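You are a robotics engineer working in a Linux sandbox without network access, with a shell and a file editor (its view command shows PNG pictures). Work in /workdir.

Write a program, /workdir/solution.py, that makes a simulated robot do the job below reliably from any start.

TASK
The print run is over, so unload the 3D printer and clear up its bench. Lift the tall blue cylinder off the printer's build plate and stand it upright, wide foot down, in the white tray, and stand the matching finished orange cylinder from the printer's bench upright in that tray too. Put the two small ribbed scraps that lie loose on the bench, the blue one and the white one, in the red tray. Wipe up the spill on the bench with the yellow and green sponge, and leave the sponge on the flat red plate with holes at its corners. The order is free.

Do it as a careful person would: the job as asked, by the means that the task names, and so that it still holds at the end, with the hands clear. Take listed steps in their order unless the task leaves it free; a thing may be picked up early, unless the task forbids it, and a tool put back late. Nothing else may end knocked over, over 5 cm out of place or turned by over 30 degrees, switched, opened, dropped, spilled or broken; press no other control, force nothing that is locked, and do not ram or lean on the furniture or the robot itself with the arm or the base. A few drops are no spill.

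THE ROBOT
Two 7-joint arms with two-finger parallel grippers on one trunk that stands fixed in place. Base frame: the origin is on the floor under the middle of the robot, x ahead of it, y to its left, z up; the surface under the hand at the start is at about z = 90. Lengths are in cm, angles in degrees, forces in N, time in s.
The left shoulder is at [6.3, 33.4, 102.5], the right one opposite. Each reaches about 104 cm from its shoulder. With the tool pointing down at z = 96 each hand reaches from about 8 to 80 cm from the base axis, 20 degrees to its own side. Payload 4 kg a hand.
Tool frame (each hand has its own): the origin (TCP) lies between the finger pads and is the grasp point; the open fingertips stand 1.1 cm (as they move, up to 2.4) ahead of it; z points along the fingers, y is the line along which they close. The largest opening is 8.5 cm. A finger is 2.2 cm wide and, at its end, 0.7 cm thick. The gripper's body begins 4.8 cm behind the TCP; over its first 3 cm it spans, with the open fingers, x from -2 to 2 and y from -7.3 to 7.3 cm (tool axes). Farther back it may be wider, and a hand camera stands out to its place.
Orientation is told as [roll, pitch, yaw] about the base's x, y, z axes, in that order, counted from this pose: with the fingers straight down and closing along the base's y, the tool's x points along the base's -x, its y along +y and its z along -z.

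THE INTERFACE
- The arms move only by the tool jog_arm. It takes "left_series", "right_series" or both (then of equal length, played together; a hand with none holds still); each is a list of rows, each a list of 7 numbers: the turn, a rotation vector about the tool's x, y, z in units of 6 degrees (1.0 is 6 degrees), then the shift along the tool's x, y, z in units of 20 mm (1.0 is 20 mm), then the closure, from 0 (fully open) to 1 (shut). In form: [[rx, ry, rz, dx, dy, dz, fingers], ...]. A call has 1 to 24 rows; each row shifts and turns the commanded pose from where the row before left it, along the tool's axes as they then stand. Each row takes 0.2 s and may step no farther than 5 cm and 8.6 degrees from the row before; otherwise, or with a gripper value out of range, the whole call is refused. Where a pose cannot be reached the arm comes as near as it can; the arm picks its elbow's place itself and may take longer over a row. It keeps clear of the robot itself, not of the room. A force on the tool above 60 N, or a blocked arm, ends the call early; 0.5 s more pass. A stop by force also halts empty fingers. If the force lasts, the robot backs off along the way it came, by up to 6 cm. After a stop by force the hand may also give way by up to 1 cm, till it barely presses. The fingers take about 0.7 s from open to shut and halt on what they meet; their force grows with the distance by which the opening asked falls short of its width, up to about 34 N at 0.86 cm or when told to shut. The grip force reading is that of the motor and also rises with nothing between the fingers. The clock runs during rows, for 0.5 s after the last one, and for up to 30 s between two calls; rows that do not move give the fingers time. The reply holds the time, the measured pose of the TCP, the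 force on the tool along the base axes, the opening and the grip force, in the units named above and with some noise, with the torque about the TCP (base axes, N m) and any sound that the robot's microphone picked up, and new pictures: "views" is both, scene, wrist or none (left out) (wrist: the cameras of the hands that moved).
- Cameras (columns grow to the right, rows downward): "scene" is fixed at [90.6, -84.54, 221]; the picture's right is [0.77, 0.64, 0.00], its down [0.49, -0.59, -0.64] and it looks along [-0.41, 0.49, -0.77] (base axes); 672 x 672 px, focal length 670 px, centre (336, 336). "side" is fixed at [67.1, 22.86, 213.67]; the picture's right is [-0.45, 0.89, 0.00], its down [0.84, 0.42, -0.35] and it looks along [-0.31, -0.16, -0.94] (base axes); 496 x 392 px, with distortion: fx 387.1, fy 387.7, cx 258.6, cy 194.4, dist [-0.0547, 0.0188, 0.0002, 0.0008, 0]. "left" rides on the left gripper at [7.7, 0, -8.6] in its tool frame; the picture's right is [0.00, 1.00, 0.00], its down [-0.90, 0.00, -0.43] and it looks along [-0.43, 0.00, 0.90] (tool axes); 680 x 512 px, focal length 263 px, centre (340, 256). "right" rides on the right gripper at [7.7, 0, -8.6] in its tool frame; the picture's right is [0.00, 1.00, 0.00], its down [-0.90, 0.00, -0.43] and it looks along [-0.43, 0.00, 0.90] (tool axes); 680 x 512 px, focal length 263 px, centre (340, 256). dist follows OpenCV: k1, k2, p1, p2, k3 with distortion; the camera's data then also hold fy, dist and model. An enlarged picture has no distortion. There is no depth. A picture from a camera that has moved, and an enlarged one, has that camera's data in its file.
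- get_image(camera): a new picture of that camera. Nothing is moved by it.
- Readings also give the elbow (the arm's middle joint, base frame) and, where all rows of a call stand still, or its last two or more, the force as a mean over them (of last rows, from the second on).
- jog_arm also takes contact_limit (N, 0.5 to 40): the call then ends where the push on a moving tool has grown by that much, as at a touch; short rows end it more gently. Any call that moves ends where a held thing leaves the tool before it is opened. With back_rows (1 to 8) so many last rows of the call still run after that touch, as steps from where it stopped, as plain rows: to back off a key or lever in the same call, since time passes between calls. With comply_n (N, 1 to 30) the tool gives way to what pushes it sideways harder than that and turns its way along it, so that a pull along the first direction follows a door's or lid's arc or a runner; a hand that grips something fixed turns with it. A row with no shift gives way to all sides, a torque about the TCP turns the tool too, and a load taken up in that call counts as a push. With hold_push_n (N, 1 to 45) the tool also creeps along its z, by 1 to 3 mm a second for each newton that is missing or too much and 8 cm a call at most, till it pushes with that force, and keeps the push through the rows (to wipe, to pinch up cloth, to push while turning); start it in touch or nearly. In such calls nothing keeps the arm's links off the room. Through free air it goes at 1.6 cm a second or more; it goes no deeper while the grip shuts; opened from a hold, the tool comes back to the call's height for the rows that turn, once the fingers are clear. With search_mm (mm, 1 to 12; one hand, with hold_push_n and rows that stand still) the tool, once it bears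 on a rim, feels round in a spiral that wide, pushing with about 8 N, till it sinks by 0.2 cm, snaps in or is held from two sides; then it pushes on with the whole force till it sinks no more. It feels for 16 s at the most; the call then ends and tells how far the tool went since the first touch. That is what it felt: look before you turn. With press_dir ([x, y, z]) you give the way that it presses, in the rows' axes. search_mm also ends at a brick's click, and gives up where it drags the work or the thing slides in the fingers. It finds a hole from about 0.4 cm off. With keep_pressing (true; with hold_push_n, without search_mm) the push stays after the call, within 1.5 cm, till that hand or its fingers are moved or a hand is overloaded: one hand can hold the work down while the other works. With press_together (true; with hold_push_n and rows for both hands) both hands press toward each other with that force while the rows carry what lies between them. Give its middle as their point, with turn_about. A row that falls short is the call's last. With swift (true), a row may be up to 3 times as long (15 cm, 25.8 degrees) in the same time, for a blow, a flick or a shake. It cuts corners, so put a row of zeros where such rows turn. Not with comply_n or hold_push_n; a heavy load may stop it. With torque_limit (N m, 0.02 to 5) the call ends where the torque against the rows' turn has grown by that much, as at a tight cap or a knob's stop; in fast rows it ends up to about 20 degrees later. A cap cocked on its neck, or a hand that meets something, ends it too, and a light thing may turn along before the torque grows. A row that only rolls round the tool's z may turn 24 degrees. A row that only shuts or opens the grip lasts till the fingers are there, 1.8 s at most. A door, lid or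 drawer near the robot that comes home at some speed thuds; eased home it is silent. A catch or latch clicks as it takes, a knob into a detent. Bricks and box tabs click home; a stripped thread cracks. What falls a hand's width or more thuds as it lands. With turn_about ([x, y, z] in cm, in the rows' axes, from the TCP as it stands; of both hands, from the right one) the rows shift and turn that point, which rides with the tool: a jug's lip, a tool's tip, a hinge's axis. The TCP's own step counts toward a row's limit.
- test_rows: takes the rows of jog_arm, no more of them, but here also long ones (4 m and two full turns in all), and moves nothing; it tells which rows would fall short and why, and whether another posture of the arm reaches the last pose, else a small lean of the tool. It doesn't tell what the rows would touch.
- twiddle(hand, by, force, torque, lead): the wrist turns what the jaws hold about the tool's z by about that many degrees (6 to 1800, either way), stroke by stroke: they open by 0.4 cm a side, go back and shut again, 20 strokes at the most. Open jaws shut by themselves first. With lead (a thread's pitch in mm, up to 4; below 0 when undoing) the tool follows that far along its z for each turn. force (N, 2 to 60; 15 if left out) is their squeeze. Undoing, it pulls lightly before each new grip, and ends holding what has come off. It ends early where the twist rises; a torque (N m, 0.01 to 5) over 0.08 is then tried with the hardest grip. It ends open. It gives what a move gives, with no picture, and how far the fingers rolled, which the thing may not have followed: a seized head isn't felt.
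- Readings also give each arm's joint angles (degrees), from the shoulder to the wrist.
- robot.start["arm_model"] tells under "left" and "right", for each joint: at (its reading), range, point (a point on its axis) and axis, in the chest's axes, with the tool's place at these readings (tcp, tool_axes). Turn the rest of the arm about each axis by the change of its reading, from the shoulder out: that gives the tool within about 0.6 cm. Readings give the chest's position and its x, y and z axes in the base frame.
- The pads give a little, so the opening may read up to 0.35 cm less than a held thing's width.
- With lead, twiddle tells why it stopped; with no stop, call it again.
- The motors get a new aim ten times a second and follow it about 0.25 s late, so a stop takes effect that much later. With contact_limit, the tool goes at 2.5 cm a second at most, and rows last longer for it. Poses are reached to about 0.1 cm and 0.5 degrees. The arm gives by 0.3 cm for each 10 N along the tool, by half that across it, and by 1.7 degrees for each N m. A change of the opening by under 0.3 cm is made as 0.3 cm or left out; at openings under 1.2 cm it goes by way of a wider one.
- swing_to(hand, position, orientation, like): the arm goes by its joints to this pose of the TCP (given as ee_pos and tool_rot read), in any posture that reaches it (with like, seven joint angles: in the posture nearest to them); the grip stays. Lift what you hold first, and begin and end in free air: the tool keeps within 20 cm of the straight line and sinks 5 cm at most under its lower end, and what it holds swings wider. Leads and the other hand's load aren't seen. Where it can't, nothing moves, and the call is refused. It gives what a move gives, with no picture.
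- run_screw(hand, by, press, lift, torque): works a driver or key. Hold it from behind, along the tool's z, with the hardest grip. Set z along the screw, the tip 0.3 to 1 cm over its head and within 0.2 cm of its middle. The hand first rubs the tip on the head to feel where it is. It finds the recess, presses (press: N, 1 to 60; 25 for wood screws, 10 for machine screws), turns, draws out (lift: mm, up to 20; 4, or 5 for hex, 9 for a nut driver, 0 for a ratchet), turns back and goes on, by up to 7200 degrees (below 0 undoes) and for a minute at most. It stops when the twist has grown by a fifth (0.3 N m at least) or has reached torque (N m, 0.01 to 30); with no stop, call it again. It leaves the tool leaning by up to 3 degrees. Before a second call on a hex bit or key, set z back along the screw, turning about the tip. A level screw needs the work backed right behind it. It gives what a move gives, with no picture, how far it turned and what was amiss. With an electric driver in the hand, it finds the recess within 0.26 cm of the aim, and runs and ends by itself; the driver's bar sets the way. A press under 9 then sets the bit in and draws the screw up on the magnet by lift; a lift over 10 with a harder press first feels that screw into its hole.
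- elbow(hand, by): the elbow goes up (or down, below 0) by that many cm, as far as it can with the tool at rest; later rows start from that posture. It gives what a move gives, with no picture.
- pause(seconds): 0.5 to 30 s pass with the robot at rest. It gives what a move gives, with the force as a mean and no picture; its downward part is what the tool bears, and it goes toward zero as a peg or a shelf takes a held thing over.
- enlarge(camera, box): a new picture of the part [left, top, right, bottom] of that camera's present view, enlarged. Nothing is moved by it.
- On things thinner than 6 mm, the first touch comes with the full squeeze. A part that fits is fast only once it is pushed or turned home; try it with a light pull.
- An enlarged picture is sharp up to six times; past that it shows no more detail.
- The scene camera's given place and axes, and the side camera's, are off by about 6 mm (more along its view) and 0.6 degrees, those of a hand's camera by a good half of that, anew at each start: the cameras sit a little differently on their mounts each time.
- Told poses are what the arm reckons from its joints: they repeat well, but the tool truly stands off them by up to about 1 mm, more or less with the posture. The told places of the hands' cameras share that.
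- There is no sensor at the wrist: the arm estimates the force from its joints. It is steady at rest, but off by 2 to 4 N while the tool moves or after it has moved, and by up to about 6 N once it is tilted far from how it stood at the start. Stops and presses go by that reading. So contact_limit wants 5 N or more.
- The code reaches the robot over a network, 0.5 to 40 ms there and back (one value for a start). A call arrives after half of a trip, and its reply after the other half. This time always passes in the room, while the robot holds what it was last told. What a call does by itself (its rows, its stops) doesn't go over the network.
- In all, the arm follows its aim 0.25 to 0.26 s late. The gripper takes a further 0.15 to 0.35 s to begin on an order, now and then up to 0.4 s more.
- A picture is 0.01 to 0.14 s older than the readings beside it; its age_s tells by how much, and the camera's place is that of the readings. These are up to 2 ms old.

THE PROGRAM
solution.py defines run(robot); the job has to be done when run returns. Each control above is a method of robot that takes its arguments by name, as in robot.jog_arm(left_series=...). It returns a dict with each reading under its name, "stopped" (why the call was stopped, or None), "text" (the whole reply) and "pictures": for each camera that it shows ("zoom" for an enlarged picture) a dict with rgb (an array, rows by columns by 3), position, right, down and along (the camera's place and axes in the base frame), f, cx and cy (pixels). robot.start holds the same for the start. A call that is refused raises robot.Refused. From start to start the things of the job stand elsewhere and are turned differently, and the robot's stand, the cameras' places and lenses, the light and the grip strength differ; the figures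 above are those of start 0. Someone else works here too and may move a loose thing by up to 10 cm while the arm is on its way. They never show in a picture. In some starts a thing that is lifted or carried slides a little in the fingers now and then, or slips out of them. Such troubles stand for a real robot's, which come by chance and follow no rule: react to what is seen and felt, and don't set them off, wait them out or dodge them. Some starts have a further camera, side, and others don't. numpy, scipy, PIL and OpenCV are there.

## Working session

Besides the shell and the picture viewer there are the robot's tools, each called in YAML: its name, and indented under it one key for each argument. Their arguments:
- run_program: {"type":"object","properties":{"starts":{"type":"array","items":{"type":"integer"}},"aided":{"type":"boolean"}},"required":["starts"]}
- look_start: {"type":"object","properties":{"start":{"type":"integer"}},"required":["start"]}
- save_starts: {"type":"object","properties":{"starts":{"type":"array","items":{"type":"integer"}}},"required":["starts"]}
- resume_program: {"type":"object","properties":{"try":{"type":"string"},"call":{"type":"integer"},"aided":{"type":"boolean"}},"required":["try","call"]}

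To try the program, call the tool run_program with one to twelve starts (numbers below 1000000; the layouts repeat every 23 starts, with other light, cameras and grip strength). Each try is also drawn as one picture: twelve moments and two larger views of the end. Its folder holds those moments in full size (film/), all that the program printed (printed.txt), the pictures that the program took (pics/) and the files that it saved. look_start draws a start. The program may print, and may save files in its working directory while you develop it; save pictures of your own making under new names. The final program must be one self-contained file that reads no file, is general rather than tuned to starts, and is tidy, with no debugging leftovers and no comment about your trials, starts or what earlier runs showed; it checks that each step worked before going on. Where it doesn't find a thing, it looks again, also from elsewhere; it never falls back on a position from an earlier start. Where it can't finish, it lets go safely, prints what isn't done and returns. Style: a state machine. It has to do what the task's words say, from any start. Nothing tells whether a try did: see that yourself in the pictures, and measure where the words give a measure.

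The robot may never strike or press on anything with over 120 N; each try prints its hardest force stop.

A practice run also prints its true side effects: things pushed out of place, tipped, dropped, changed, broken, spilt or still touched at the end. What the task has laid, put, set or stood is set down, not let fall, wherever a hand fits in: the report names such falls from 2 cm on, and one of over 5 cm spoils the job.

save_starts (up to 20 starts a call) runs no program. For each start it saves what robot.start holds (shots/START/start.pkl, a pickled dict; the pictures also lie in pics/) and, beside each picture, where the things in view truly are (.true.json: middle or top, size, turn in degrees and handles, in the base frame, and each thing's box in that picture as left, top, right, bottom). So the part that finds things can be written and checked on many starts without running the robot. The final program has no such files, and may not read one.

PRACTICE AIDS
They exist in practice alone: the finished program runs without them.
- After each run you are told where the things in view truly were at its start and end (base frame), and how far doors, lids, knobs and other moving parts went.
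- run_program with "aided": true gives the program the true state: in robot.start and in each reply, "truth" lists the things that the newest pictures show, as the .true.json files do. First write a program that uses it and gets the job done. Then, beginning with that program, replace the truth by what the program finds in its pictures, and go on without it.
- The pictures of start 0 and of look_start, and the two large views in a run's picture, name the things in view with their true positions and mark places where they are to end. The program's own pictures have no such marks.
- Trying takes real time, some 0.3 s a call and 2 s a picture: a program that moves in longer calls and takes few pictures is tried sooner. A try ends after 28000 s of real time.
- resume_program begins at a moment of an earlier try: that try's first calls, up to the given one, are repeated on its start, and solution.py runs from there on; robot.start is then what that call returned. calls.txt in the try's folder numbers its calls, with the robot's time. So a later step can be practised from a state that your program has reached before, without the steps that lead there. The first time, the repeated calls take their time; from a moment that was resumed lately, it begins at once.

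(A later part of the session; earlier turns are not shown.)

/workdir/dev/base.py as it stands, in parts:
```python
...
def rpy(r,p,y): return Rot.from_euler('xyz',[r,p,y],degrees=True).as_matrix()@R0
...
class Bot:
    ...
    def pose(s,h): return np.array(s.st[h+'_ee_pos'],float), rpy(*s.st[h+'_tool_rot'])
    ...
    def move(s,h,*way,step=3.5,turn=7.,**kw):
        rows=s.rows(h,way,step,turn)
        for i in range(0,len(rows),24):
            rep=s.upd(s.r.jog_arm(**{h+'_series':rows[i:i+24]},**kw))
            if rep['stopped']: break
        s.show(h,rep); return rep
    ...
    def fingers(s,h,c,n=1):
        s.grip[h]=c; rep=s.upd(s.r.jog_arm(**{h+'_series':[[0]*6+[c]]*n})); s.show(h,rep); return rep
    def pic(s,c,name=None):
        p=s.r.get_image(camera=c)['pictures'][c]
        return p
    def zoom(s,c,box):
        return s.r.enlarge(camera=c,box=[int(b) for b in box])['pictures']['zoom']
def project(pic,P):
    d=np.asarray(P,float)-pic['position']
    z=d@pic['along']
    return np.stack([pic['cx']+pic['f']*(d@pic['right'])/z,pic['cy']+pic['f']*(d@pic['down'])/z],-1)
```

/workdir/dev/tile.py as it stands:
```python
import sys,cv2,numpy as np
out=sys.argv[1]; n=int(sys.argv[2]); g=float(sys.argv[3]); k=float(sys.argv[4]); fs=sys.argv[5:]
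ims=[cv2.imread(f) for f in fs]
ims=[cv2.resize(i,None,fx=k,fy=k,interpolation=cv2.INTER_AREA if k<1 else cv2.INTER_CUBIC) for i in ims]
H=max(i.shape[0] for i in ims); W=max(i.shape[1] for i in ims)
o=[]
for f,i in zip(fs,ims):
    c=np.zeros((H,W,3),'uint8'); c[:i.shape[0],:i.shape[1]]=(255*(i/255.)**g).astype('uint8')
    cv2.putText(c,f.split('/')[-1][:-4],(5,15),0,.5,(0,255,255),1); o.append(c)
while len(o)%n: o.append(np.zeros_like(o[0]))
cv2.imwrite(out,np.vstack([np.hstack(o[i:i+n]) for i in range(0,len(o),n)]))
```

View /workdir/dev/c.png

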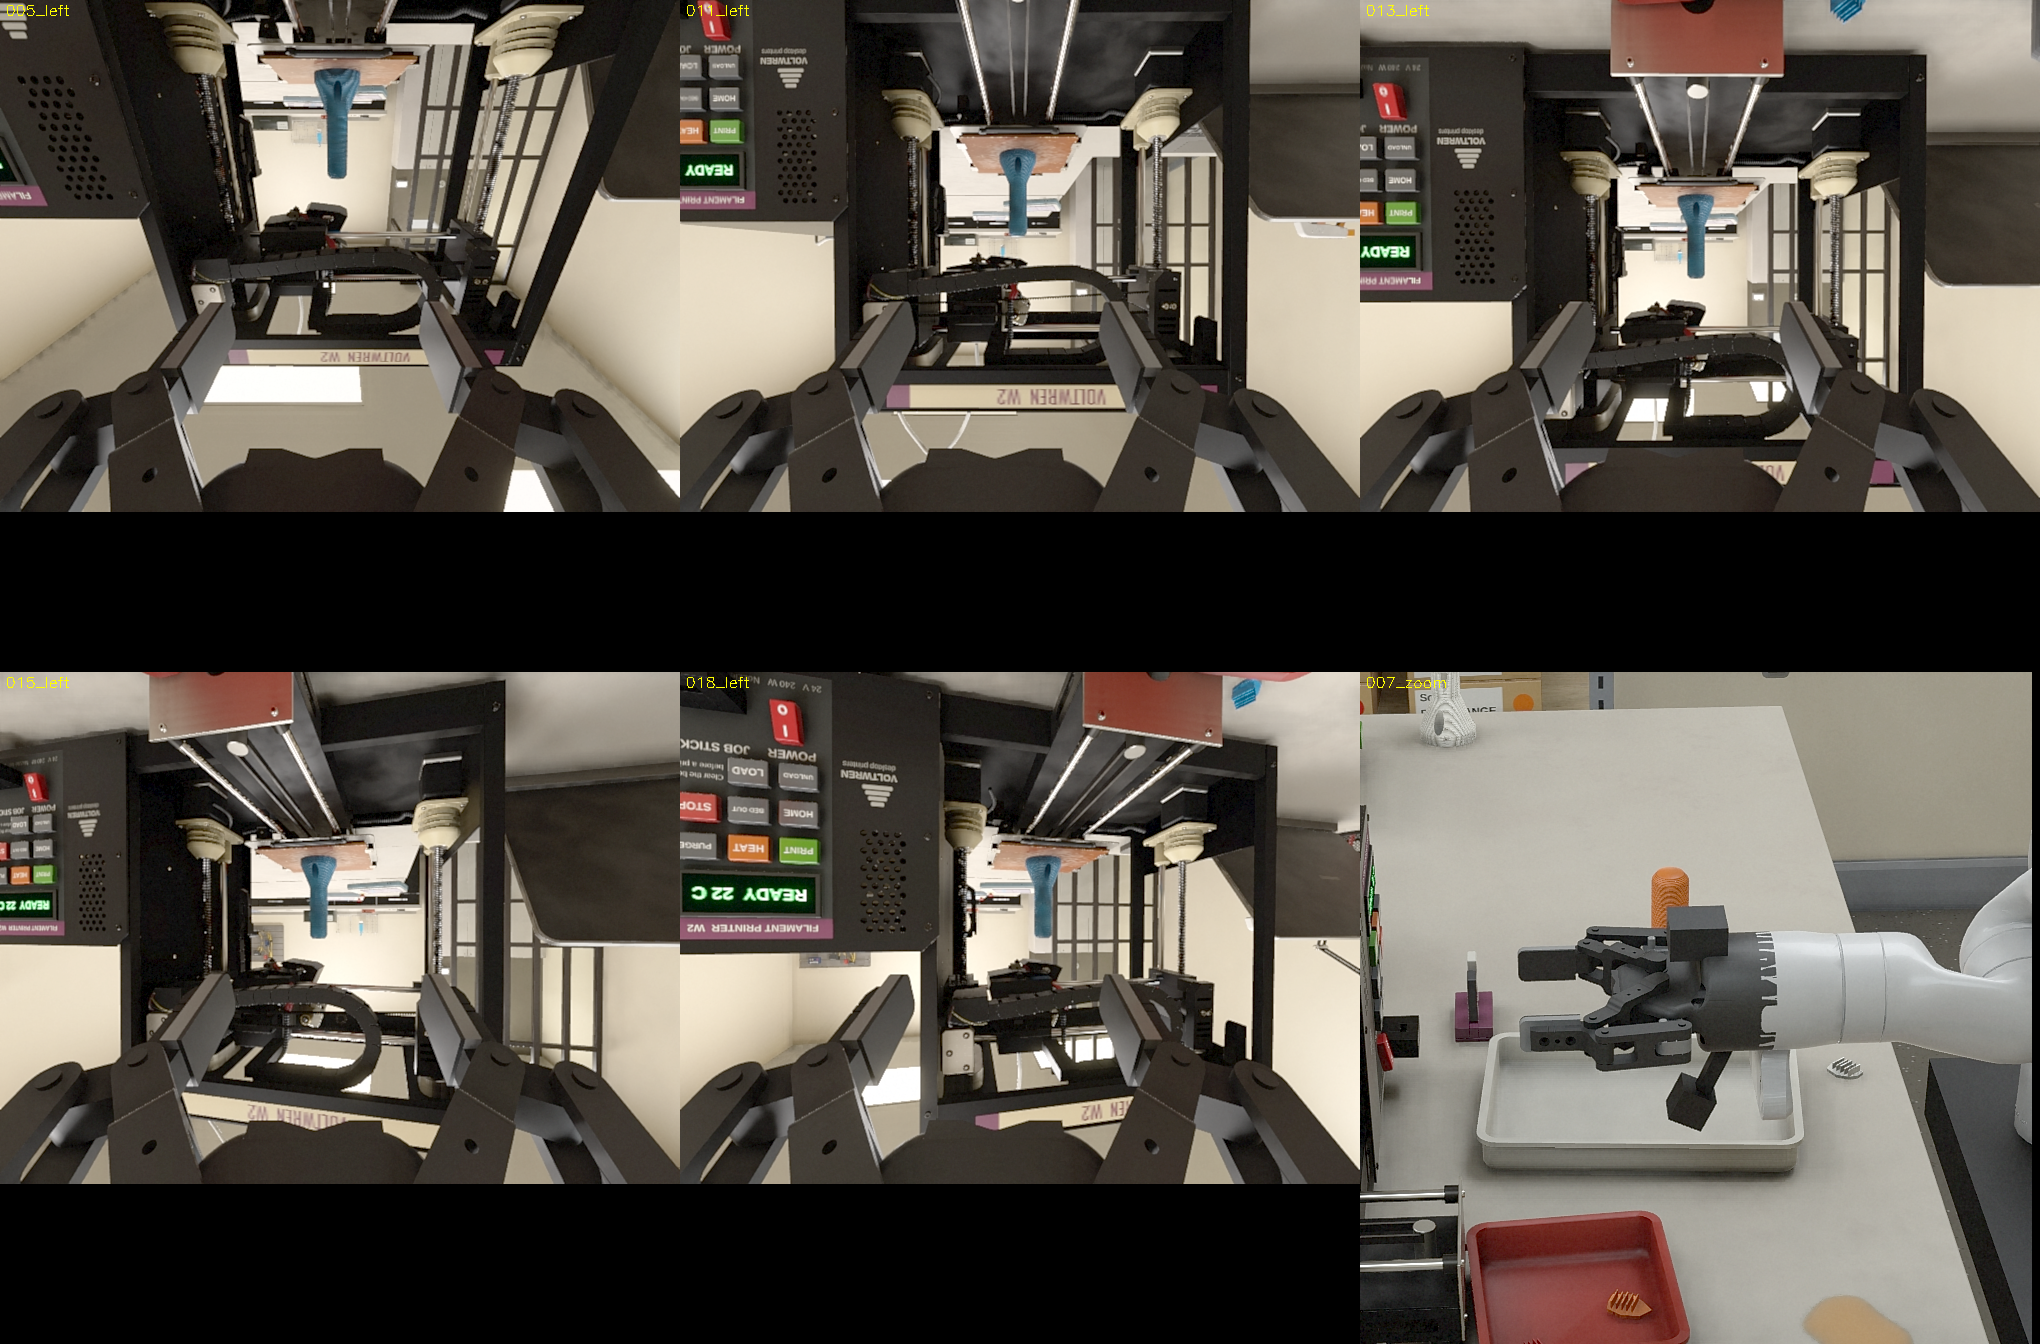

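```bash
cd /workdir; python3 - <<'E'
import pickle
for s in range(23):
    d=pickle.load(open(f'shots/{s}/start.pkl','rb'))
    print(s,[(c,p['rgb'].shape[:2],p['f'],p['cx'],p['cy'],p.get('dist',[0])[0],p.get('model','')) for c,p in d['pictures'].items() if c!='scene'], 'dist' in d['pictures']['scene'])
E
cat > dev/e2.py <<'E'
def run(robot):
    b=Bot(robot)
    b.move('left',((45,22,112),rpy(0,0,0)))
    b.move('right',((42,-8,125),rpy(80,0,-15)))
    def shot():
        p=b.pic('right'); c=project(p,[45,22,122]); b.zoom('right',[c[0]-110,c[1]-110,c[0]+110,c[1]+110])
    shot()
    b.move('left',((45,22,112),rpy(0,0,90)))
    shot()
    b.fingers('left',0.5); shot()
    b.fingers('left',0.75); shot()
    b.fingers('left',1.0); shot()
    for c in (0.1,0.2,0.3,0.4,0.5,0.6,0.7,0.8,0.9): b.fingers('left',c)
E
cat dev/base.py dev/e2.py > solution.py
```

```text
0 [('right', (512, 680), 262.6, 340.0, 256.0, 0, ''), ('left', (512, 680), 262.6, 340.0, 256.0, 0, ''), ('side', (392, 496), 387.1, 258.6, 194.4, np.float64(-0.0547), 'radial')] False
1 [('right', (512, 680), 262.6, 340.0, 256.0, 0, ''), ('left', (512, 680), 262.6, 340.0, 256.0, 0, ''), ('side', (392, 496), 506.4, 258.6, 194.4, np.float64(-0.0547), 'radial')] False
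2 [('right', (512, 680), 262.6, 340.0, 256.0, 0, ''), ('left', (512, 680), 262.6, 340.0, 256.0, 0, ''), ('side', (392, 496), 399.3, 258.6, 194.4, np.float64(-0.0547), 'radial')] False
3 [('right', (512, 680), 262.6, 340.0, 256.0, 0, ''), ('left', (512, 680), 262.6, 340.0, 256.0, 0, ''), ('side', (392, 496), 405.6, 258.6, 194.4, np.float64(-0.0547), 'radial')] False
4 [('right', (512, 680), 262.6, 340.0, 256.0, 0, ''), ('left', (512, 680), 262.6, 340.0, 256.0, 0, ''), ('side', (392, 496), 330.9, 258.6, 194.4, np.float64(-0.0547), 'radial')] False
5 [('right', (512, 680), 262.6, 340.0, 256.0, 0, ''), ('left', (512, 680), 262.6, 340.0, 256.0, 0, ''), ('side', (392, 496), 372.0, 258.6, 194.4, np.float64(-0.0547), 'radial')] False
6 [('right', (512, 680), 262.6, 340.0, 256.0, 0, ''), ('left', (512, 680), 262.6, 340.0, 256.0, 0, ''), ('side', (392, 496), 392.1, 258.6, 194.4, np.float64(-0.0547), 'radial')] False
7 [('right', (512, 680), 262.6, 340.0, 256.0, 0, ''), ('left', (512, 680), 262.6, 340.0, 256.0, 0, ''), ('side', (392, 496), 344.2, 258.6, 194.4, np.float64(-0.0547), 'radial')] False
8 [('right', (512, 680), 262.6, 340.0, 256.0, 0, ''), ('left', (512, 680), 262.6, 340.0, 256.0, 0, ''), ('side', (392, 496), 380.3, 258.6, 194.4, np.float64(-0.0547), 'radial')] False
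9 [('right', (512, 680), 262.6, 340.0, 256.0, 0, ''), ('left', (512, 680), 262.6, 340.0, 256.0, 0, ''), ('side', (392, 496), 376.8, 258.6, 194.4, np.float64(-0.0547), 'radial')] False
10 [('right', (512, 680), 262.6, 340.0, 256.0, 0, ''), ('left', (512, 680), 262.6, 340.0, 256.0, 0, ''), ('side', (392, 496), 284.6, 258.6, 194.4, np.float64(-0.0547), 'radial')] False
11 [('right', (512, 680), 262.6, 340.0, 256.0, 0, ''), ('left', (512, 680), 262.6, 340.0, 256.0, 0, ''), ('side', (392, 496), 342.3, 258.6, 194.4, np.float64(-0.0547), 'radial')] False
12 [('right', (512, 680), 262.6, 340.0, 256.0, 0, ''), ('left', (512, 680), 262.6, 340.0, 256.0, 0, ''), ('side', (392, 496), 402.1, 258.6, 194.4, np.float64(-0.0547), 'radial')] False
13 [('right', (512, 680), 262.6, 340.0, 256.0, 0, ''), ('left', (512, 680), 262.6, 340.0, 256.0, 0, ''), ('side', (392, 496), 324.3, 258.6, 194.4, np.float64(-0.0547), 'radial')] False
14 [('right', (512, 680), 262.6, 340.0, 256.0, 0, ''), ('left', (512, 680), 262.6, 340.0, 256.0, 0, ''), ('side', (392, 496), 330.3, 258.6, 194.4, np.float64(-0.0547), 'radial')] False
15 [('right', (512, 680), 262.6, 340.0, 256.0, 0, ''), ('left', (512, 680), 262.6, 340.0, 256.0, 0, ''), ('side', (392, 496), 362.2, 258.6, 194.4, np.float64(-0.0547), 'radial')] False
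16 [('right', (512, 680), 262.6, 340.0, 256.0, 0, ''), ('left', (512, 680), 262.6, 340.0, 256.0, 0, ''), ('side', (392, 496), 398.4, 258.6, 194.4, np.float64(-0.0547), 'radial')] False
17 [('right', (512, 680), 262.6, 340.0, 256.0, 0, ''), ('left', (512, 680), 262.6, 340.0, 256.0, 0, ''), ('side', (392, 496), 350.2, 258.6, 194.4, np.float64(-0.0547), 'radial')] False
18 [('right', (512, 680), 262.6, 340.0, 256.0, 0, ''), ('left', (512, 680), 262.6, 340.0, 256.0, 0, ''), ('side', (392, 496), 340.0, 258.6, 194.4, np.float64(-0.0547), 'radial')] False
19 [('right', (512, 680), 262.6, 340.0, 256.0, 0, ''), ('left', (512, 680), 262.6, 340.0, 256.0, 0, ''), ('side', (392, 496), 356.0, 258.6, 194.4, np.float64(-0.0547), 'radial')] False
20 [('right', (512, 680), 262.6, 340.0, 256.0, 0, ''), ('left', (512, 680), 262.6, 340.0, 256.0, 0, ''), ('side', (392, 496), 431.1, 258.6, 194.4, np.float64(-0.0547), 'radial')] False
21 [('right', (512, 680), 262.6, 340.0, 256.0, 0, ''), ('left', (512, 680), 262.6, 340.0, 256.0, 0, ''), ('side', (392, 496), 420.0, 258.6, 194.4, np.float64(-0.0547), 'radial')] False
22 [('right', (512, 680), 262.6, 340.0, 256.0, 0, ''), ('left', (512, 680), 262.6, 340.0, 256.0, 0, ''), ('side', (392, 496), 406.3, 258.6, 194.4, np.float64(-0.0547), 'radial')] False
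```

run_program:
  starts: [4]

```text
start 4: the program ran to its end; ended at 25 s after 25 calls; force stops 0; side effects: sponge was laid on the spill, not wiped over it; picture: runs/004_start4/film.png
truly, at the start (base frame, cm): blue cylinder middle [88.3, 12.7, 106.1], turned -92.0 degrees; finished parts tray top [46.8, -11.3, 90.3], turned 176.0 degrees; printed cylinder middle [43.4, -27.4, 96.8], turned 173.0 degrees; support scrap middle [63.5, 24.1, 90.5], turned 58.0 degrees; scrap tray middle [53.0, 15.0, 91.7], turned 94.0 degrees; support scrap middle [29.7, -17.5, 90.5], turned -50.0 degrees; sponge middle [31.5, 33.1, 91.6]; printed base plate middle [39.7, 51.8, 90.9], turned 74.0 degrees; finished parts tray middle [46.8, -11.3, 91.5], turned 176.0 degrees; printer print button middle [66.9, -12.1, 105.2], slid to -0.0 (shut 0.0, open 0.2); printer heat button middle [66.9, -15.3, 105.2], slid to -0.0 (shut 0.0, open 0.2); printer home button middle [66.9, -12.1, 102.4], slid to -0.0 (shut 0.0, open 0.2); printer purge button middle [66.9, -18.5, 105.2], slid to -0.0 (shut 0.0, open 0.2); printer bed out button middle [66.9, -15.3, 102.4], slid to -0.0 (shut 0.0, open 0.2); support scrap middle [49.2, 14.2, 90.9], turned 158.0 degrees; printer stop button middle [66.9, -18.5, 102.4], slid to -0.0 (shut 0.0, open 0.2)
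truly, at the end (base frame, cm): blue cylinder middle [88.3, 12.7, 106.1], turned -92.0 degrees; finished parts tray top [46.8, -11.3, 90.3], turned 176.0 degrees; printed cylinder middle [43.4, -27.4, 96.8], turned 173.0 degrees; support scrap middle [63.5, 24.1, 90.5], turned 58.0 degrees; scrap tray middle [53.0, 15.0, 91.7], turned 94.0 degrees; support scrap middle [29.7, -17.5, 90.5], turned -50.0 degrees; sponge middle [31.5, 33.1, 91.6]; printed base plate middle [39.7, 51.8, 90.9], turned 74.0 degrees; support scrap middle [49.2, 14.2, 90.9], turned 158.0 degrees; support scrap middle [56.0, 19.4, 90.9], turned -156.0 degrees; cable chain middle [70.5, 18.7, 122.9], slid to 0.0 (shut 0.0, open 5.2); foam glue dabber middle [61.5, 37.5, 92.5]; printer print button middle [66.9, -12.1, 105.2], slid to -0.0 (shut 0.0, open 0.2); open glue pot middle [57.0, 43.5, 90.9], turned -90.0 degrees; printer heat button middle [66.9, -15.3, 105.2], slid to -0.0 (shut 0.0, open 0.2); printer home button middle [66.9, -12.1, 102.4], slid to -0.0 (shut 0.0, open 0.2)
truly, parts that move: printer print button slides from 0 (shut) to 2 (open) mm: -0 at the start, -0 to -0 on the way, -0 at the end; printer heat button slides from 0 (shut) to 2 (open) mm: -0 at the start, -0 to -0 on the way, -0 at the end; printer home button slides from 0 (shut) to 2 (open) mm: -0 at the start, -0 to -0 on the way, -0 at the end; printer purge button slides from 0 (shut) to 2 (open) mm: -0 at the start, -0 to -0 on the way, -0 at the end; printer bed out button slides from 0 (shut) to 2 (open) mm: -0 at the start, -0 to -0 on the way, -0 at the end; printer stop button slides from 0 (shut) to 2 (open) mm: -0 at the start, -0 to -0 on the way, -0 at the end; cable chain slides from 0 (shut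) to 52 (open) mm: 0 at the start, 0 to 0 on the way, 0 at the end
left [45.1, 22.06, 112.04] [0.0, 0.2, 0.1] [1.0, -0.5, 0.9] 8.52 [48.7, 14.7, 45.3, 79.5, -10.4, 90.2, 175.5] [13.9, 25.1, 143.09] t 1.9 
right [41.95, -8.06, 125.02] [80.0, -0.2, -14.7] [1.0, 0.0, 3.7] 8.52 [-65.2, 55.7, -116.9, 114.7, 4.7, 21.9, 133.8] [19.11, -64.89, 126.61] t 7.3 
left [45.03, 21.98, 112.06] [0.0, -0.1, 90.1] [0.5, -1.3, 0.1] 8.52 [60.4, 18.5, 64.5, 79.9, -16.6, 91.9, 92.2] [13.58, 21.32, 142.2] t 10.6 
left [45.04, 22.07, 111.99] [0.1, -0.1, 90.0] [0.7, -1.5, 0.0] 4.25 [60.3, 18.5, 64.5, 80.0, -16.6, 91.8, 92.4] [13.71, 21.39, 142.19] t 12.2 
left [45.04, 22.07, 111.99] [0.1, -0.1, 90.0] [0.7, -1.4, 0.0] 2.11 [60.3, 18.5, 64.5, 80.0, -16.6, 91.8, 92.4] [13.71, 21.39, 142.19] t 13.7 
left [45.04, 22.07, 111.99] [0.1, -0.1, 90.0] [0.7, -1.4, 0.0] 0.0 [60.3, 18.5, 64.5, 80.0, -16.6, 91.8, 92.4] [13.71, 21.39, 142.19] t 14.9 
left [45.04, 22.07, 111.99] [0.1, -0.1, 90.0] [0.7, -1.4, 0.0] 7.68 [60.3, 18.5, 64.5, 80.0, -16.6, 91.8, 92.4] [13.71, 21.39, 142.19] t 16.7 
left [45.04, 22.07, 111.99] [0.1, -0.1, 90.0] [0.6, -1.4, 0.0] 6.79 [60.3, 18.5, 64.5, 80.0, -16.6, 91.8, 92.4] [13.71, 21.39, 142.19] t 17.7 
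left [45.04, 22.07, 111.99] [0.1, -0.1, 90.0] [0.7, -1.4, 0.0] 6.0 [60.3, 18.5, 64.5, 80.0, -16.6, 91.8, 92.4] [13.71, 21.39, 142.19] t 18.8 
left [45.04, 22.07, 111.99] [0.1, -0.1, 90.0] [0.7, -1.4, 0.0] 5.09 [60.3, 18.5, 64.5, 80.0, -16.6, 91.8, 92.4] [13.71, 21.39, 142.19] t 19.8 
left [45.04, 22.07, 111.99] [0.1, -0.1, 90.0] [0.7, -1.4, -0.1] 4.27 [60.3, 18.5, 64.5, 80.0, -16.6, 91.8, 92.4] [13.71, 21.39, 142.19] t 20.9 
left [45.04, 22.07, 111.99] [0.1, -0.1, 90.0] [0.6, -1.4, -0.1] 3.41 [60.3, 18.5, 64.5, 80.0, -16.6, 91.8, 92.4] [13.71, 21.39, 142.19] t 21.8 
left [45.04, 22.07, 111.99] [0.1, -0.1, 90.0] [0.7, -1.4, -0.1] 2.59 [60.3, 18.5, 64.5, 80.0, -16.6, 91.8, 92.4] [13.71, 21.39, 142.19] t 23.0 
left [45.04, 22.07, 111.99] [0.1, -0.1, 90.0] [0.6, -1.4, 0.0] 1.68 [60.3, 18.5, 64.5, 80.0, -16.6, 91.8, 92.4] [13.71, 21.39, 142.19] t 24.1 
left [45.05, 22.07, 111.99] [0.1, -0.1, 90.0] [0.7, -1.4, 0.0] 0.77 [60.3, 18.5, 64.5, 80.0, -16.6, 91.8, 92.4] [13.71, 21.39, 142.19] t 25.2
```

```bash
cd /workdir; cat > dev/u.py <<'E'
import json,cv2,numpy as np,glob,pickle
def load(f):
    f=f.replace('.png','').replace('.json','')
    p={k:(np.array(v,float) if isinstance(v,list) else v) for k,v in json.load(open(f+'.json')).items()}
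    p['rgb']=cv2.imread(f+'.png')[:,:,::-1].copy(); return p
def project(pic,P):
    d=np.asarray(P,float)-pic['position']
    z=d@pic['along']
    return np.stack([pic['cx']+pic['f']*(d@pic['right'])/z,pic['cy']+pic['f']*(d@pic['down'])/z],-1)
def rect(p,o,a,b,ra,rb,k=20,g=.6,grid=2):
    A,B=np.meshgrid(np.arange(ra[0],ra[1],1/k),np.arange(rb[0],rb[1],1/k))
    P=np.array(o)+A[...,None]*np.array(a)+B[...,None]*np.array(b)
    uv=project(p,P).astype('float32')
    im=cv2.remap(p['rgb'][:,:,::-1],uv[...,0],uv[...,1],cv2.INTER_CUBIC)
    im=(255*(im/255.)**g).astype('uint8'); ov=im.copy()
    for v in range(int(np.ceil(ra[0]/grid))*grid,int(ra[1]),grid):
        x=int((v-ra[0])*k); cv2.line(ov,(x,0),(x,9999),(255,0,0) if v else (0,0,255),1); cv2.putText(im,str(v),(x+1,10),0,.35,(0,160,0),1);cv2.putText(ov,str(v),(x+1,10),0,.35,(0,160,0),1)
    for v in range(int(np.ceil(rb[0]/grid))*grid,int(rb[1]),grid):
        y=int((v-rb[0])*k); cv2.line(ov,(0,y),(9999,y),(255,0,0) if v else (0,0,255),1); cv2.putText(im,str(v),(1,y-1),0,.35,(0,160,0),1);cv2.putText(ov,str(v),(1,y-1),0,.35,(0,160,0),1)
    return cv2.addWeighted(im,.65,ov,.35,0)
def tri(obs):
    A=np.zeros((3,3));b=np.zeros(3)
    for p,u,v in obs:
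        d=p['along']+p['right']*(u-p['cx'])/p['f']+p['down']*(v-p['cy'])/p['f']; d/=np.linalg.norm(d)
        M=np.eye(3)-np.outer(d,d); A+=M; b+=M@p['position']
    X=np.linalg.solve(A,b)
    return X,[np.round(project(p,X)-[u,v],1) for p,u,v in obs]
E
python3 - <<'E'
import sys; sys.path.insert(0,'dev')
from u import *
fs=sorted(glob.glob('runs/004_start4/pics/*zoom.png'))
ims=[rect(load(f),[45.05,22.05,112],[-1,0,0],[0,0,-1],(-9,11),(-26,4),k=20) for f in fs]
print(load(fs[0])['position'])
cv2.imwrite('dev/c.png',np.hstack(ims))
E
```

```text
[ 32.39 -14.34 126.45]
```

View /workdir/dev/c.png

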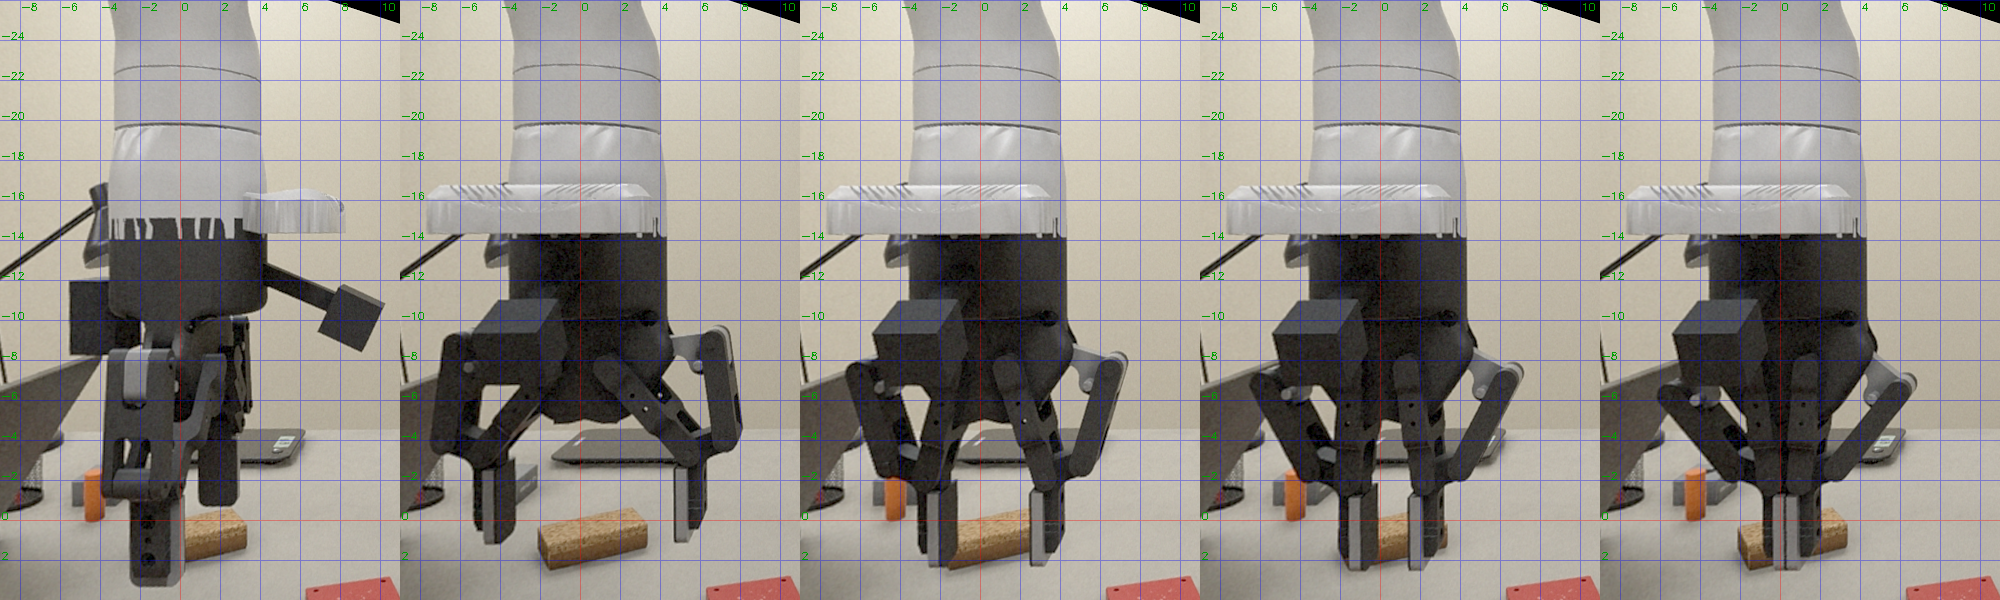

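```bash
cd /workdir; python3 - <<'E'
import sys; sys.path.insert(0,'dev')
from u import *
P={n:load(f'runs/003_start4/pics/{n:03d}_left') for n in (5,11,13,15,18)}
o={5:(0,0),11:(680,0),13:(1360,0),15:(0,672),18:(680,672)}
def T(name,*obs):
    X,r=tri([(P[n],u-o[n][0],v-o[n][1]) for n,u,v in obs]); print(name,np.round(X-[88.3,12.7,0],2),np.abs(r).max())
T('cyl top',(5,337,179),(11,1018,236),(13,1696,278),(15,319,938),(18,1041,937))
T('print btn',(11,726,131),(13,1404,213),(15,46,875),(18,799,850))
T('rail top R',(13,1611,76),(15,149,742),(18,1083,733))
T('rail top L',(13,1783,76),(15,293,722),(18,1222,745))
T('pulley',(13,1697,91),(15,238,748),(18,1135,751))
T('frame L bottom',(13,1926,55),(15,505,680),(18,1276,741))
T('frame R bottom',(13,1525,42),(15,126,733),(18,939,679))
T('box top',(5,145,218),(11,848,221),(13,1526,301),(15,132,945),(18,936,950))
T('label R',(11,887,408),(15,183,1115),(18,975,1131))
T('label L',(11,1217,407),(5,503,364),(13,1894,484))
T('bed front R',(5,258,57),(11,956,136),(13,1638,187),(15,268,847),(18,1003,841))
T('bed front L',(5,420,59),(11,1083,137),(13,1757,188),(15,376,845),(18,1116,845))
T('blue scrap',(13,1848,8),(18,1247,694))
ims=[rect(P[n],[88.3+x,12.7,0],[0,-1,0],[0,0,-1],(-20,32),(-136,-88),k=18,g=.5) for n,x in ((11,-17.8),(13,-17.8))]
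cv2.imwrite('dev/c.png',np.hstack(ims))
E
```

```text
cyl top [  0.87  -0.58 112.84] 1.4
print btn [-21.55 -25.58 105.09] 1.0
rail top R [-27.91  -5.51  97.71] 5.9
rail top L [-27.8    5.22  97.45] 0.5
pulley [-25.4   -0.17  96.93] 0.7
frame L bottom [-19.9   20.98  89.99] 2.4
frame R bottom [-21.29 -15.34  90.43] 3.9
box top [-20.64 -15.79 112.8 ] 7.8
label R [-17.64 -12.62 131.86] 11.0
label L [-20.66  17.9  129.71] 2.0
bed front R [-4.99 -8.82 98.33] 7.9
bed front L [-5.88  9.11 98.73] 5.2
blue scrap [-24.63  11.15  90.19] 1.3
```

View /workdir/dev/c.png

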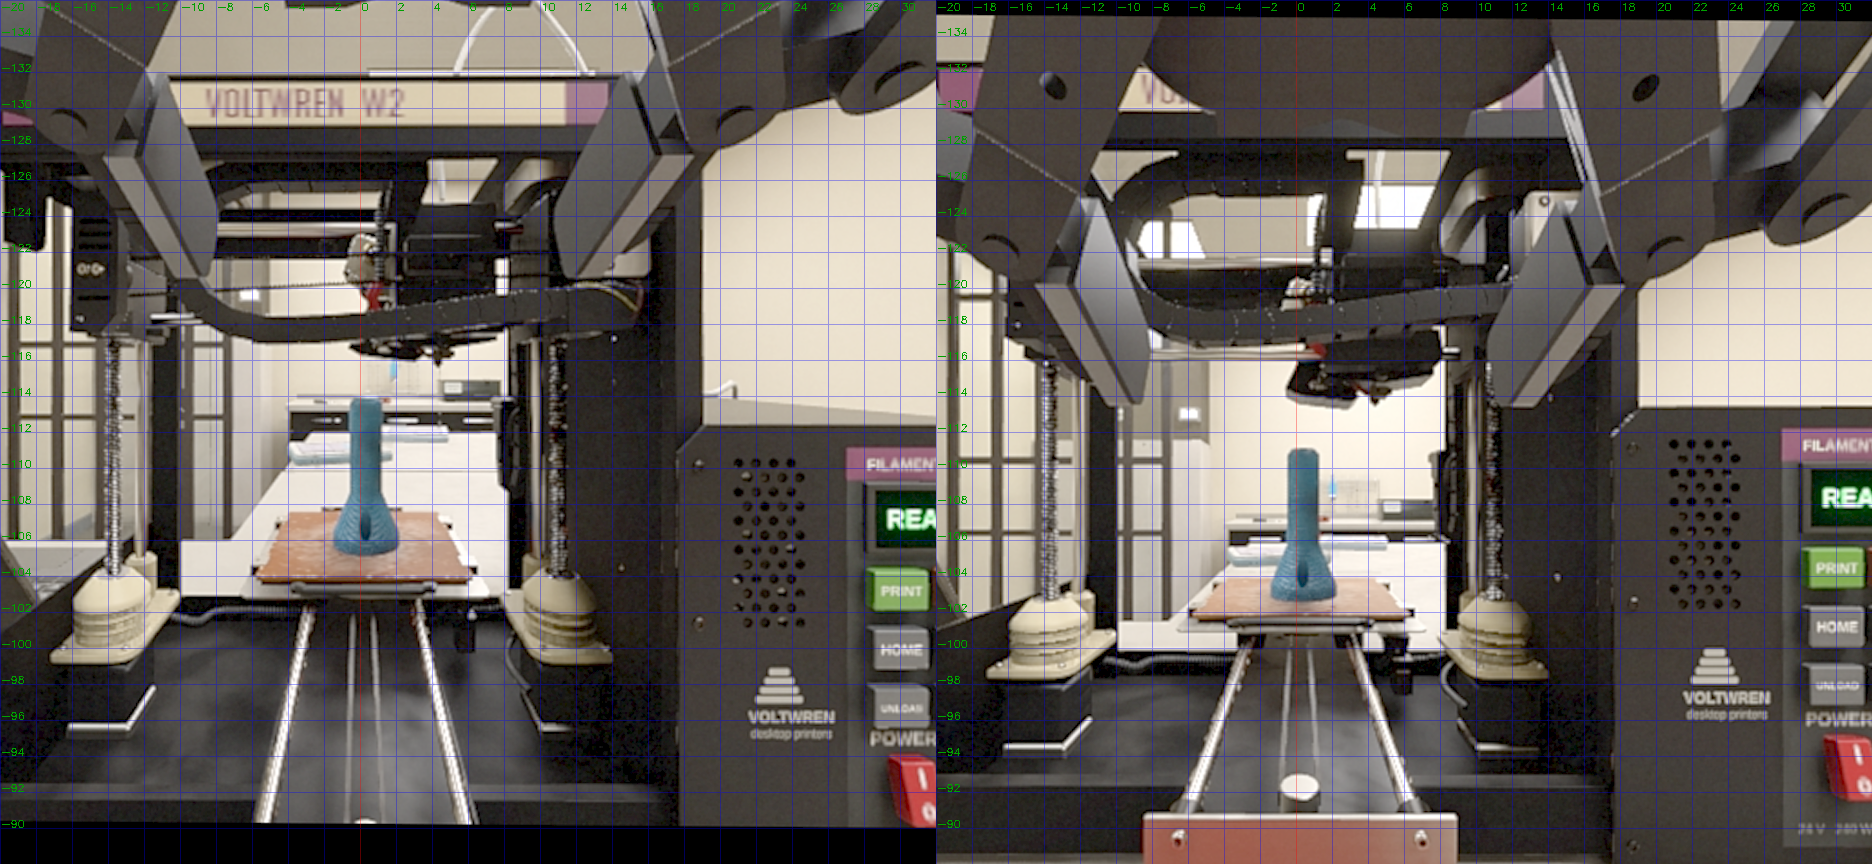

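```bash
cd /workdir; cat > dev/e3.py <<'E'
def run(robot):
    b=Bot(robot)
    x0,y0=88.3,12.7
    b.move('right',((30,-40,125),rpy(0,0,-40)))
    b.grip['left']=0.25
    Q=rpy(0,-86,0)
    b.move('left',((50,y0,119),rpy(0,-45,0)),((x0-31,y0,109.8),Q))
    b.pic('left')
    b.move('left',((x0-20,y0,109.8),Q),step=2,contact_limit=10)
    b.pic('left')
    b.move('left',((x0-8,y0,109.8),Q),step=2,contact_limit=10)
    b.pic('left')
    b.move('left',((x0-.3,y0,109.8),Q),step=1,contact_limit=10)
    b.pic('left')
    print(b.fingers('left',1.0)['text'])
    b.pic('left')
    for i in range(4):
        b.move('left',((x0-.3,y0,110+.2*i),Q),step=.1)
    b.pic('left')
    s=robot.start['pictures']['scene']
    c=project(s,[x0-8,y0,110]); b.zoom('scene',[c[0]-100,c[1]-100,c[0]+100,c[1]+100])
    b.move('left',((x0-33,y0,110.6),Q),step=2,contact_limit=12)
    b.pic('left')
    Q=rpy(0,-86,-20)
    b.move('left',((52,-11.3,108),Q),((52,-11.3,102),Q),step=2)
    b.pic('left')
    print(b.move('left',((52,-11.3,100),Q),step=.1,contact_limit=6)['text'])
    c=project(s,[45,-10,98]); b.zoom('scene',[c[0]-100,c[1]-100,c[0]+100,c[1]+100])
    b.pic('left')
    b.fingers('left',0.2)
    b.move('left',(b.pose('left')[0]+[0,0,8],Q),step=1)
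    b.pic('left')
E
cat dev/base.py dev/e3.py > solution.py
```

```text
(no output)
```

run_program:
  starts: [4]
  aided: true

```text
start 4: the program ran to its end; ended at 52 s after 27 calls; force stops 0; side effects: sponge was laid on the spill, not wiped over it; picture: runs/005_start4/film.png
truly, at the start (base frame, cm): blue cylinder middle [88.3, 12.7, 106.1], turned -92.0 degrees; finished parts tray top [46.8, -11.3, 90.3], turned 176.0 degrees; printed cylinder middle [43.4, -27.4, 96.8], turned 173.0 degrees; support scrap middle [63.5, 24.1, 90.5], turned 58.0 degrees; scrap tray middle [53.0, 15.0, 91.7], turned 94.0 degrees; support scrap middle [29.7, -17.5, 90.5], turned -50.0 degrees; sponge middle [31.5, 33.1, 91.6]; printed base plate middle [39.7, 51.8, 90.9], turned 74.0 degrees; finished parts tray middle [46.8, -11.3, 91.5], turned 176.0 degrees; printer print button middle [66.9, -12.1, 105.2], slid to -0.0 (shut 0.0, open 0.2); printer heat button middle [66.9, -15.3, 105.2], slid to -0.0 (shut 0.0, open 0.2); printer home button middle [66.9, -12.1, 102.4], slid to -0.0 (shut 0.0, open 0.2); printer purge button middle [66.9, -18.5, 105.2], slid to -0.0 (shut 0.0, open 0.2); printer bed out button middle [66.9, -15.3, 102.4], slid to -0.0 (shut 0.0, open 0.2); support scrap middle [49.2, 14.2, 90.9], turned 158.0 degrees; printer stop button middle [66.9, -18.5, 102.4], slid to -0.0 (shut 0.0, open 0.2)
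truly, at the end (base frame, cm): blue cylinder middle [52.2, -11.5, 97.2], turned -113.0 degrees; finished parts tray top [46.8, -11.3, 90.3], turned 176.0 degrees; printed cylinder middle [43.4, -27.4, 96.8], turned 173.0 degrees; support scrap middle [63.5, 24.1, 90.5], turned 58.0 degrees; scrap tray middle [53.0, 15.0, 91.7], turned 94.0 degrees; support scrap middle [29.7, -17.5, 90.5], turned -50.0 degrees; sponge middle [31.5, 33.1, 91.6]; printed base plate middle [39.7, 51.8, 90.9], turned 74.0 degrees; printer print button middle [66.9, -12.1, 105.2], slid to -0.0 (shut 0.0, open 0.2); printer heat button middle [66.9, -15.3, 105.2], slid to -0.0 (shut 0.0, open 0.2); printer home button middle [66.9, -12.1, 102.4], slid to -0.0 (shut 0.0, open 0.2); printer bed out button middle [66.9, -15.3, 102.4], slid to -0.0 (shut 0.0, open 0.2); printer purge button middle [66.9, -18.5, 105.2], slid to -0.0 (shut 0.0, open 0.2); printer unload button middle [66.9, -12.1, 99.7], slid to -0.0 (shut 0.0, open 0.2); printer stop button middle [66.9, -18.5, 102.4], slid to -0.0 (shut 0.0, open 0.2); printer load button middle [66.9, -15.3, 99.7], slid to -0.0 (shut 0.0, open 0.2)
truly, parts that move: printer print button slides from 0 (shut) to 2 (open) mm: -0 at the start, -0 to -0 on the way, -0 at the end; printer heat button slides from 0 (shut) to 2 (open) mm: -0 at the start, -0 to -0 on the way, -0 at the end; printer home button slides from 0 (shut) to 2 (open) mm: -0 at the start, -0 to -0 on the way, -0 at the end; printer purge button slides from 0 (shut) to 2 (open) mm: -0 at the start, -0 to -0 on the way, -0 at the end; printer bed out button slides from 0 (shut) to 2 (open) mm: -0 at the start, -0 to -0 on the way, -0 at the end; printer stop button slides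 from 0 (shut) to 2 (open) mm: -0 at the start, -0 to -0 on the way, -0 at the end; printer gantry slides from 0 (shut) to 162 (open) mm: 0 at the start, 0 to 0 on the way, 0 at the end; print head slides from 0 (shut) to 100 (open) mm: 0 at the start, 0 to 0 on the way, 0 at the end
out the tool's z of: [220.0, -280.0]
chest position: [-0.01, -0.0, 102.49]
chest axes: [[1.0, 0.0, 0.0], [0.0, 1.0, 0.0], [0.0, 0.0, 1.0]]
left [87.94, 12.65, 109.92] [-0.7, -85.7, 1.0] [-0.7, -3.0, 0.4] 3.05 [34.9, 47.4, 23.5, 82.7, 147.4, 31.9, 9.2] [31.89, 15.72, 130.8] t 23.6 
left [88.02, 12.75, 110.22] [-1.7, -86.2, 1.4] [-1.1, -2.8, -0.2] 3.05 [34.2, 47.2, 22.8, 82.8, 149.0, 32.6, 8.4] [31.99, 16.01, 130.9] t 24.7 
left [88.02, 12.74, 110.4] [-1.5, -86.2, 1.2] [-0.5, -2.6, -0.4] 3.05 [34.3, 47.1, 22.9, 82.8, 148.9, 32.4, 8.5] [31.92, 15.98, 131.0] t 25.7 
left [88.03, 12.62, 110.63] [5.9, -85.7, -5.6] [-0.2, -2.3, 0.4] 3.05 [35.2, 47.0, 24.0, 82.1, 146.8, 30.8, 10.3] [31.6, 15.7, 131.01] t 26.8 
left [55.25, 12.75, 110.48] [2.0, -86.2, -1.8] [0.8, -2.3, 0.8] 3.05 [63.2, 22.0, 19.6, 136.6, 130.4, 65.5, 12.3] [13.7, 19.0, 141.42] t 40.6 
left [51.91, -11.35, 101.95] [2.4, -86.2, -22.5] [0.5, -2.6, 2.3] 3.05 [71.9, 42.0, 12.0, 120.5, 134.4, 67.7, 7.2] [15.31, 6.3, 133.73] t 44.4 
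left [52.02, -11.34, 100.88] [-1.3, -85.8, -18.8] [-0.3, -2.0, 4.0] 3.05 [71.4, 43.3, 11.6, 120.5, 134.6, 68.3, 6.1] [15.7, 5.7, 132.99] t 48.3 stopped in row 17 (left hand): the force on the tool changed by as much as was asked; the commanded pose now lies on the row's line, as far along as the tool got
time: 48.3
left_ee_pos: [52.02, -11.34, 100.88]
left_tool_rot: [-1.3, -85.8, -18.8]
left_contact_force: [-0.3, -2.0, 4.0]
left_moment: [0.34, 0.41, 0.44]
left_width: 3.05
left_finger_force: 28.8
left_joint angles: [71.4, 43.3, 11.6, 120.5, 134.6, 68.3, 6.1]
left_elbow: [15.7, 5.7, 132.99]
right_ee_pos: [29.94, -40.0, 124.98]
right_tool_rot: [0.0, -0.2, -40.0]
right_contact_force: [0.0, 0.4, 0.9]
right_moment: [-0.07, 0.07, 0.04]
right_width: 8.52
right_finger_force: 0.1
right_joint angles: [10.8, -7.2, 21.9, 75.0, 3.0, 111.5, 152.1]
right_elbow: [1.09, -34.49, 144.31]
left joints allow a turn about the tool's z of: [120.0, -260.0]
chest position: [-0.01, -0.0, 102.49]
chest axes: [[1.0, 0.0, 0.0], [0.0, 1.0, 0.0], [0.0, 0.0, 1.0]]
stopped in row 17 (left hand): the force on the tool changed by as much as was asked; the commanded pose now lies on the row's line, as far along as the tool got
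left [52.02, -11.34, 100.87] [-0.9, -85.8, -19.2] [-0.5, -2.1, 3.3] 6.84 [71.4, 43.3, 11.6, 120.5, 134.6, 68.3, 6.1] [15.7, 5.7, 132.99] t 49.8 
left [51.95, -11.28, 108.9] [-1.5, -85.8, -18.6] [-0.5, -1.3, 1.2] 6.84 [72.0, 31.6, 12.2, 118.8, 131.4, 59.9, 17.5] [13.41, 12.11, 138.3] t 51.9
```

```bash
cd /workdir; P=runs/005_start4/pics; grep -v "^[a-z_ ]*:" runs/005_start4/printed.txt | head -9 | cut -c1-220; python3 dev/tile.py dev/c.png 4 0.7 0.7 $(ls $P/*_left.png $P/*zoom.png | sort | tail -n +2)
```

```text
right [29.9, -39.98, 125.02] [0.1, -0.2, -40.0] [0.9, 0.8, 0.9] 8.52 [10.8, -7.3, 21.9, 74.9, 2.9, 111.6, 152.0] [1.08, -34.51, 144.2] t 2.7 
left [57.35, 12.71, 109.83] [-2.2, -85.8, 2.3] [-1.7, -2.2, -0.3] 6.43 [60.6, 24.0, 20.4, 134.4, 133.5, 63.7, 10.4] [14.99, 18.2, 140.81] t 6.8 
left [68.26, 12.66, 109.85] [5.1, -86.2, -5.3] [-1.9, -1.7, 0.3] 6.43 [49.6, 31.3, 23.3, 119.5, 144.8, 53.6, 7.5] [20.82, 16.51, 138.3] t 11.7 
left [80.33, 12.8, 109.72] [-0.9, -86.2, 0.7] [-0.7, -1.2, 0.5] 6.43 [39.1, 40.5, 22.2, 98.8, 149.3, 42.0, 7.1] [27.69, 16.09, 134.31] t 17.1 
left [88.05, 12.68, 109.83] [-0.9, -85.8, 1.2] [-1.0, -3.3, 0.7] 6.43 [34.9, 47.6, 23.5, 82.5, 147.4, 31.9, 9.1] [32.0, 15.59, 130.7] t 20.9 
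left [88.04, 12.68, 109.83] [-1.7, -85.7, 2.0] [-1.2, -3.5, 0.7] 3.05 [34.8, 47.6, 23.5, 82.5, 147.5, 32.0, 9.1] [32.0, 15.59, 130.7] t 22.5 
left joints allow a turn about the tool's z of: [220.0, -280.0]
left [87.94, 12.65, 109.92] [-0.7, -85.7, 1.0] [-0.7, -3.0, 0.4] 3.05 [34.9, 47.4, 23.5, 82.7, 147.4, 31.9, 9.2] [31.89, 15.72, 130.8] t 23.6 
left [88.02, 12.75, 110.22] [-1.7, -86.2, 1.4] [-1.1, -2.8, -0.2] 3.05 [34.2, 47.2, 22.8, 82.8, 149.0, 32.6, 8.4] [31.99, 16.01, 130.9] t 24.7 
```

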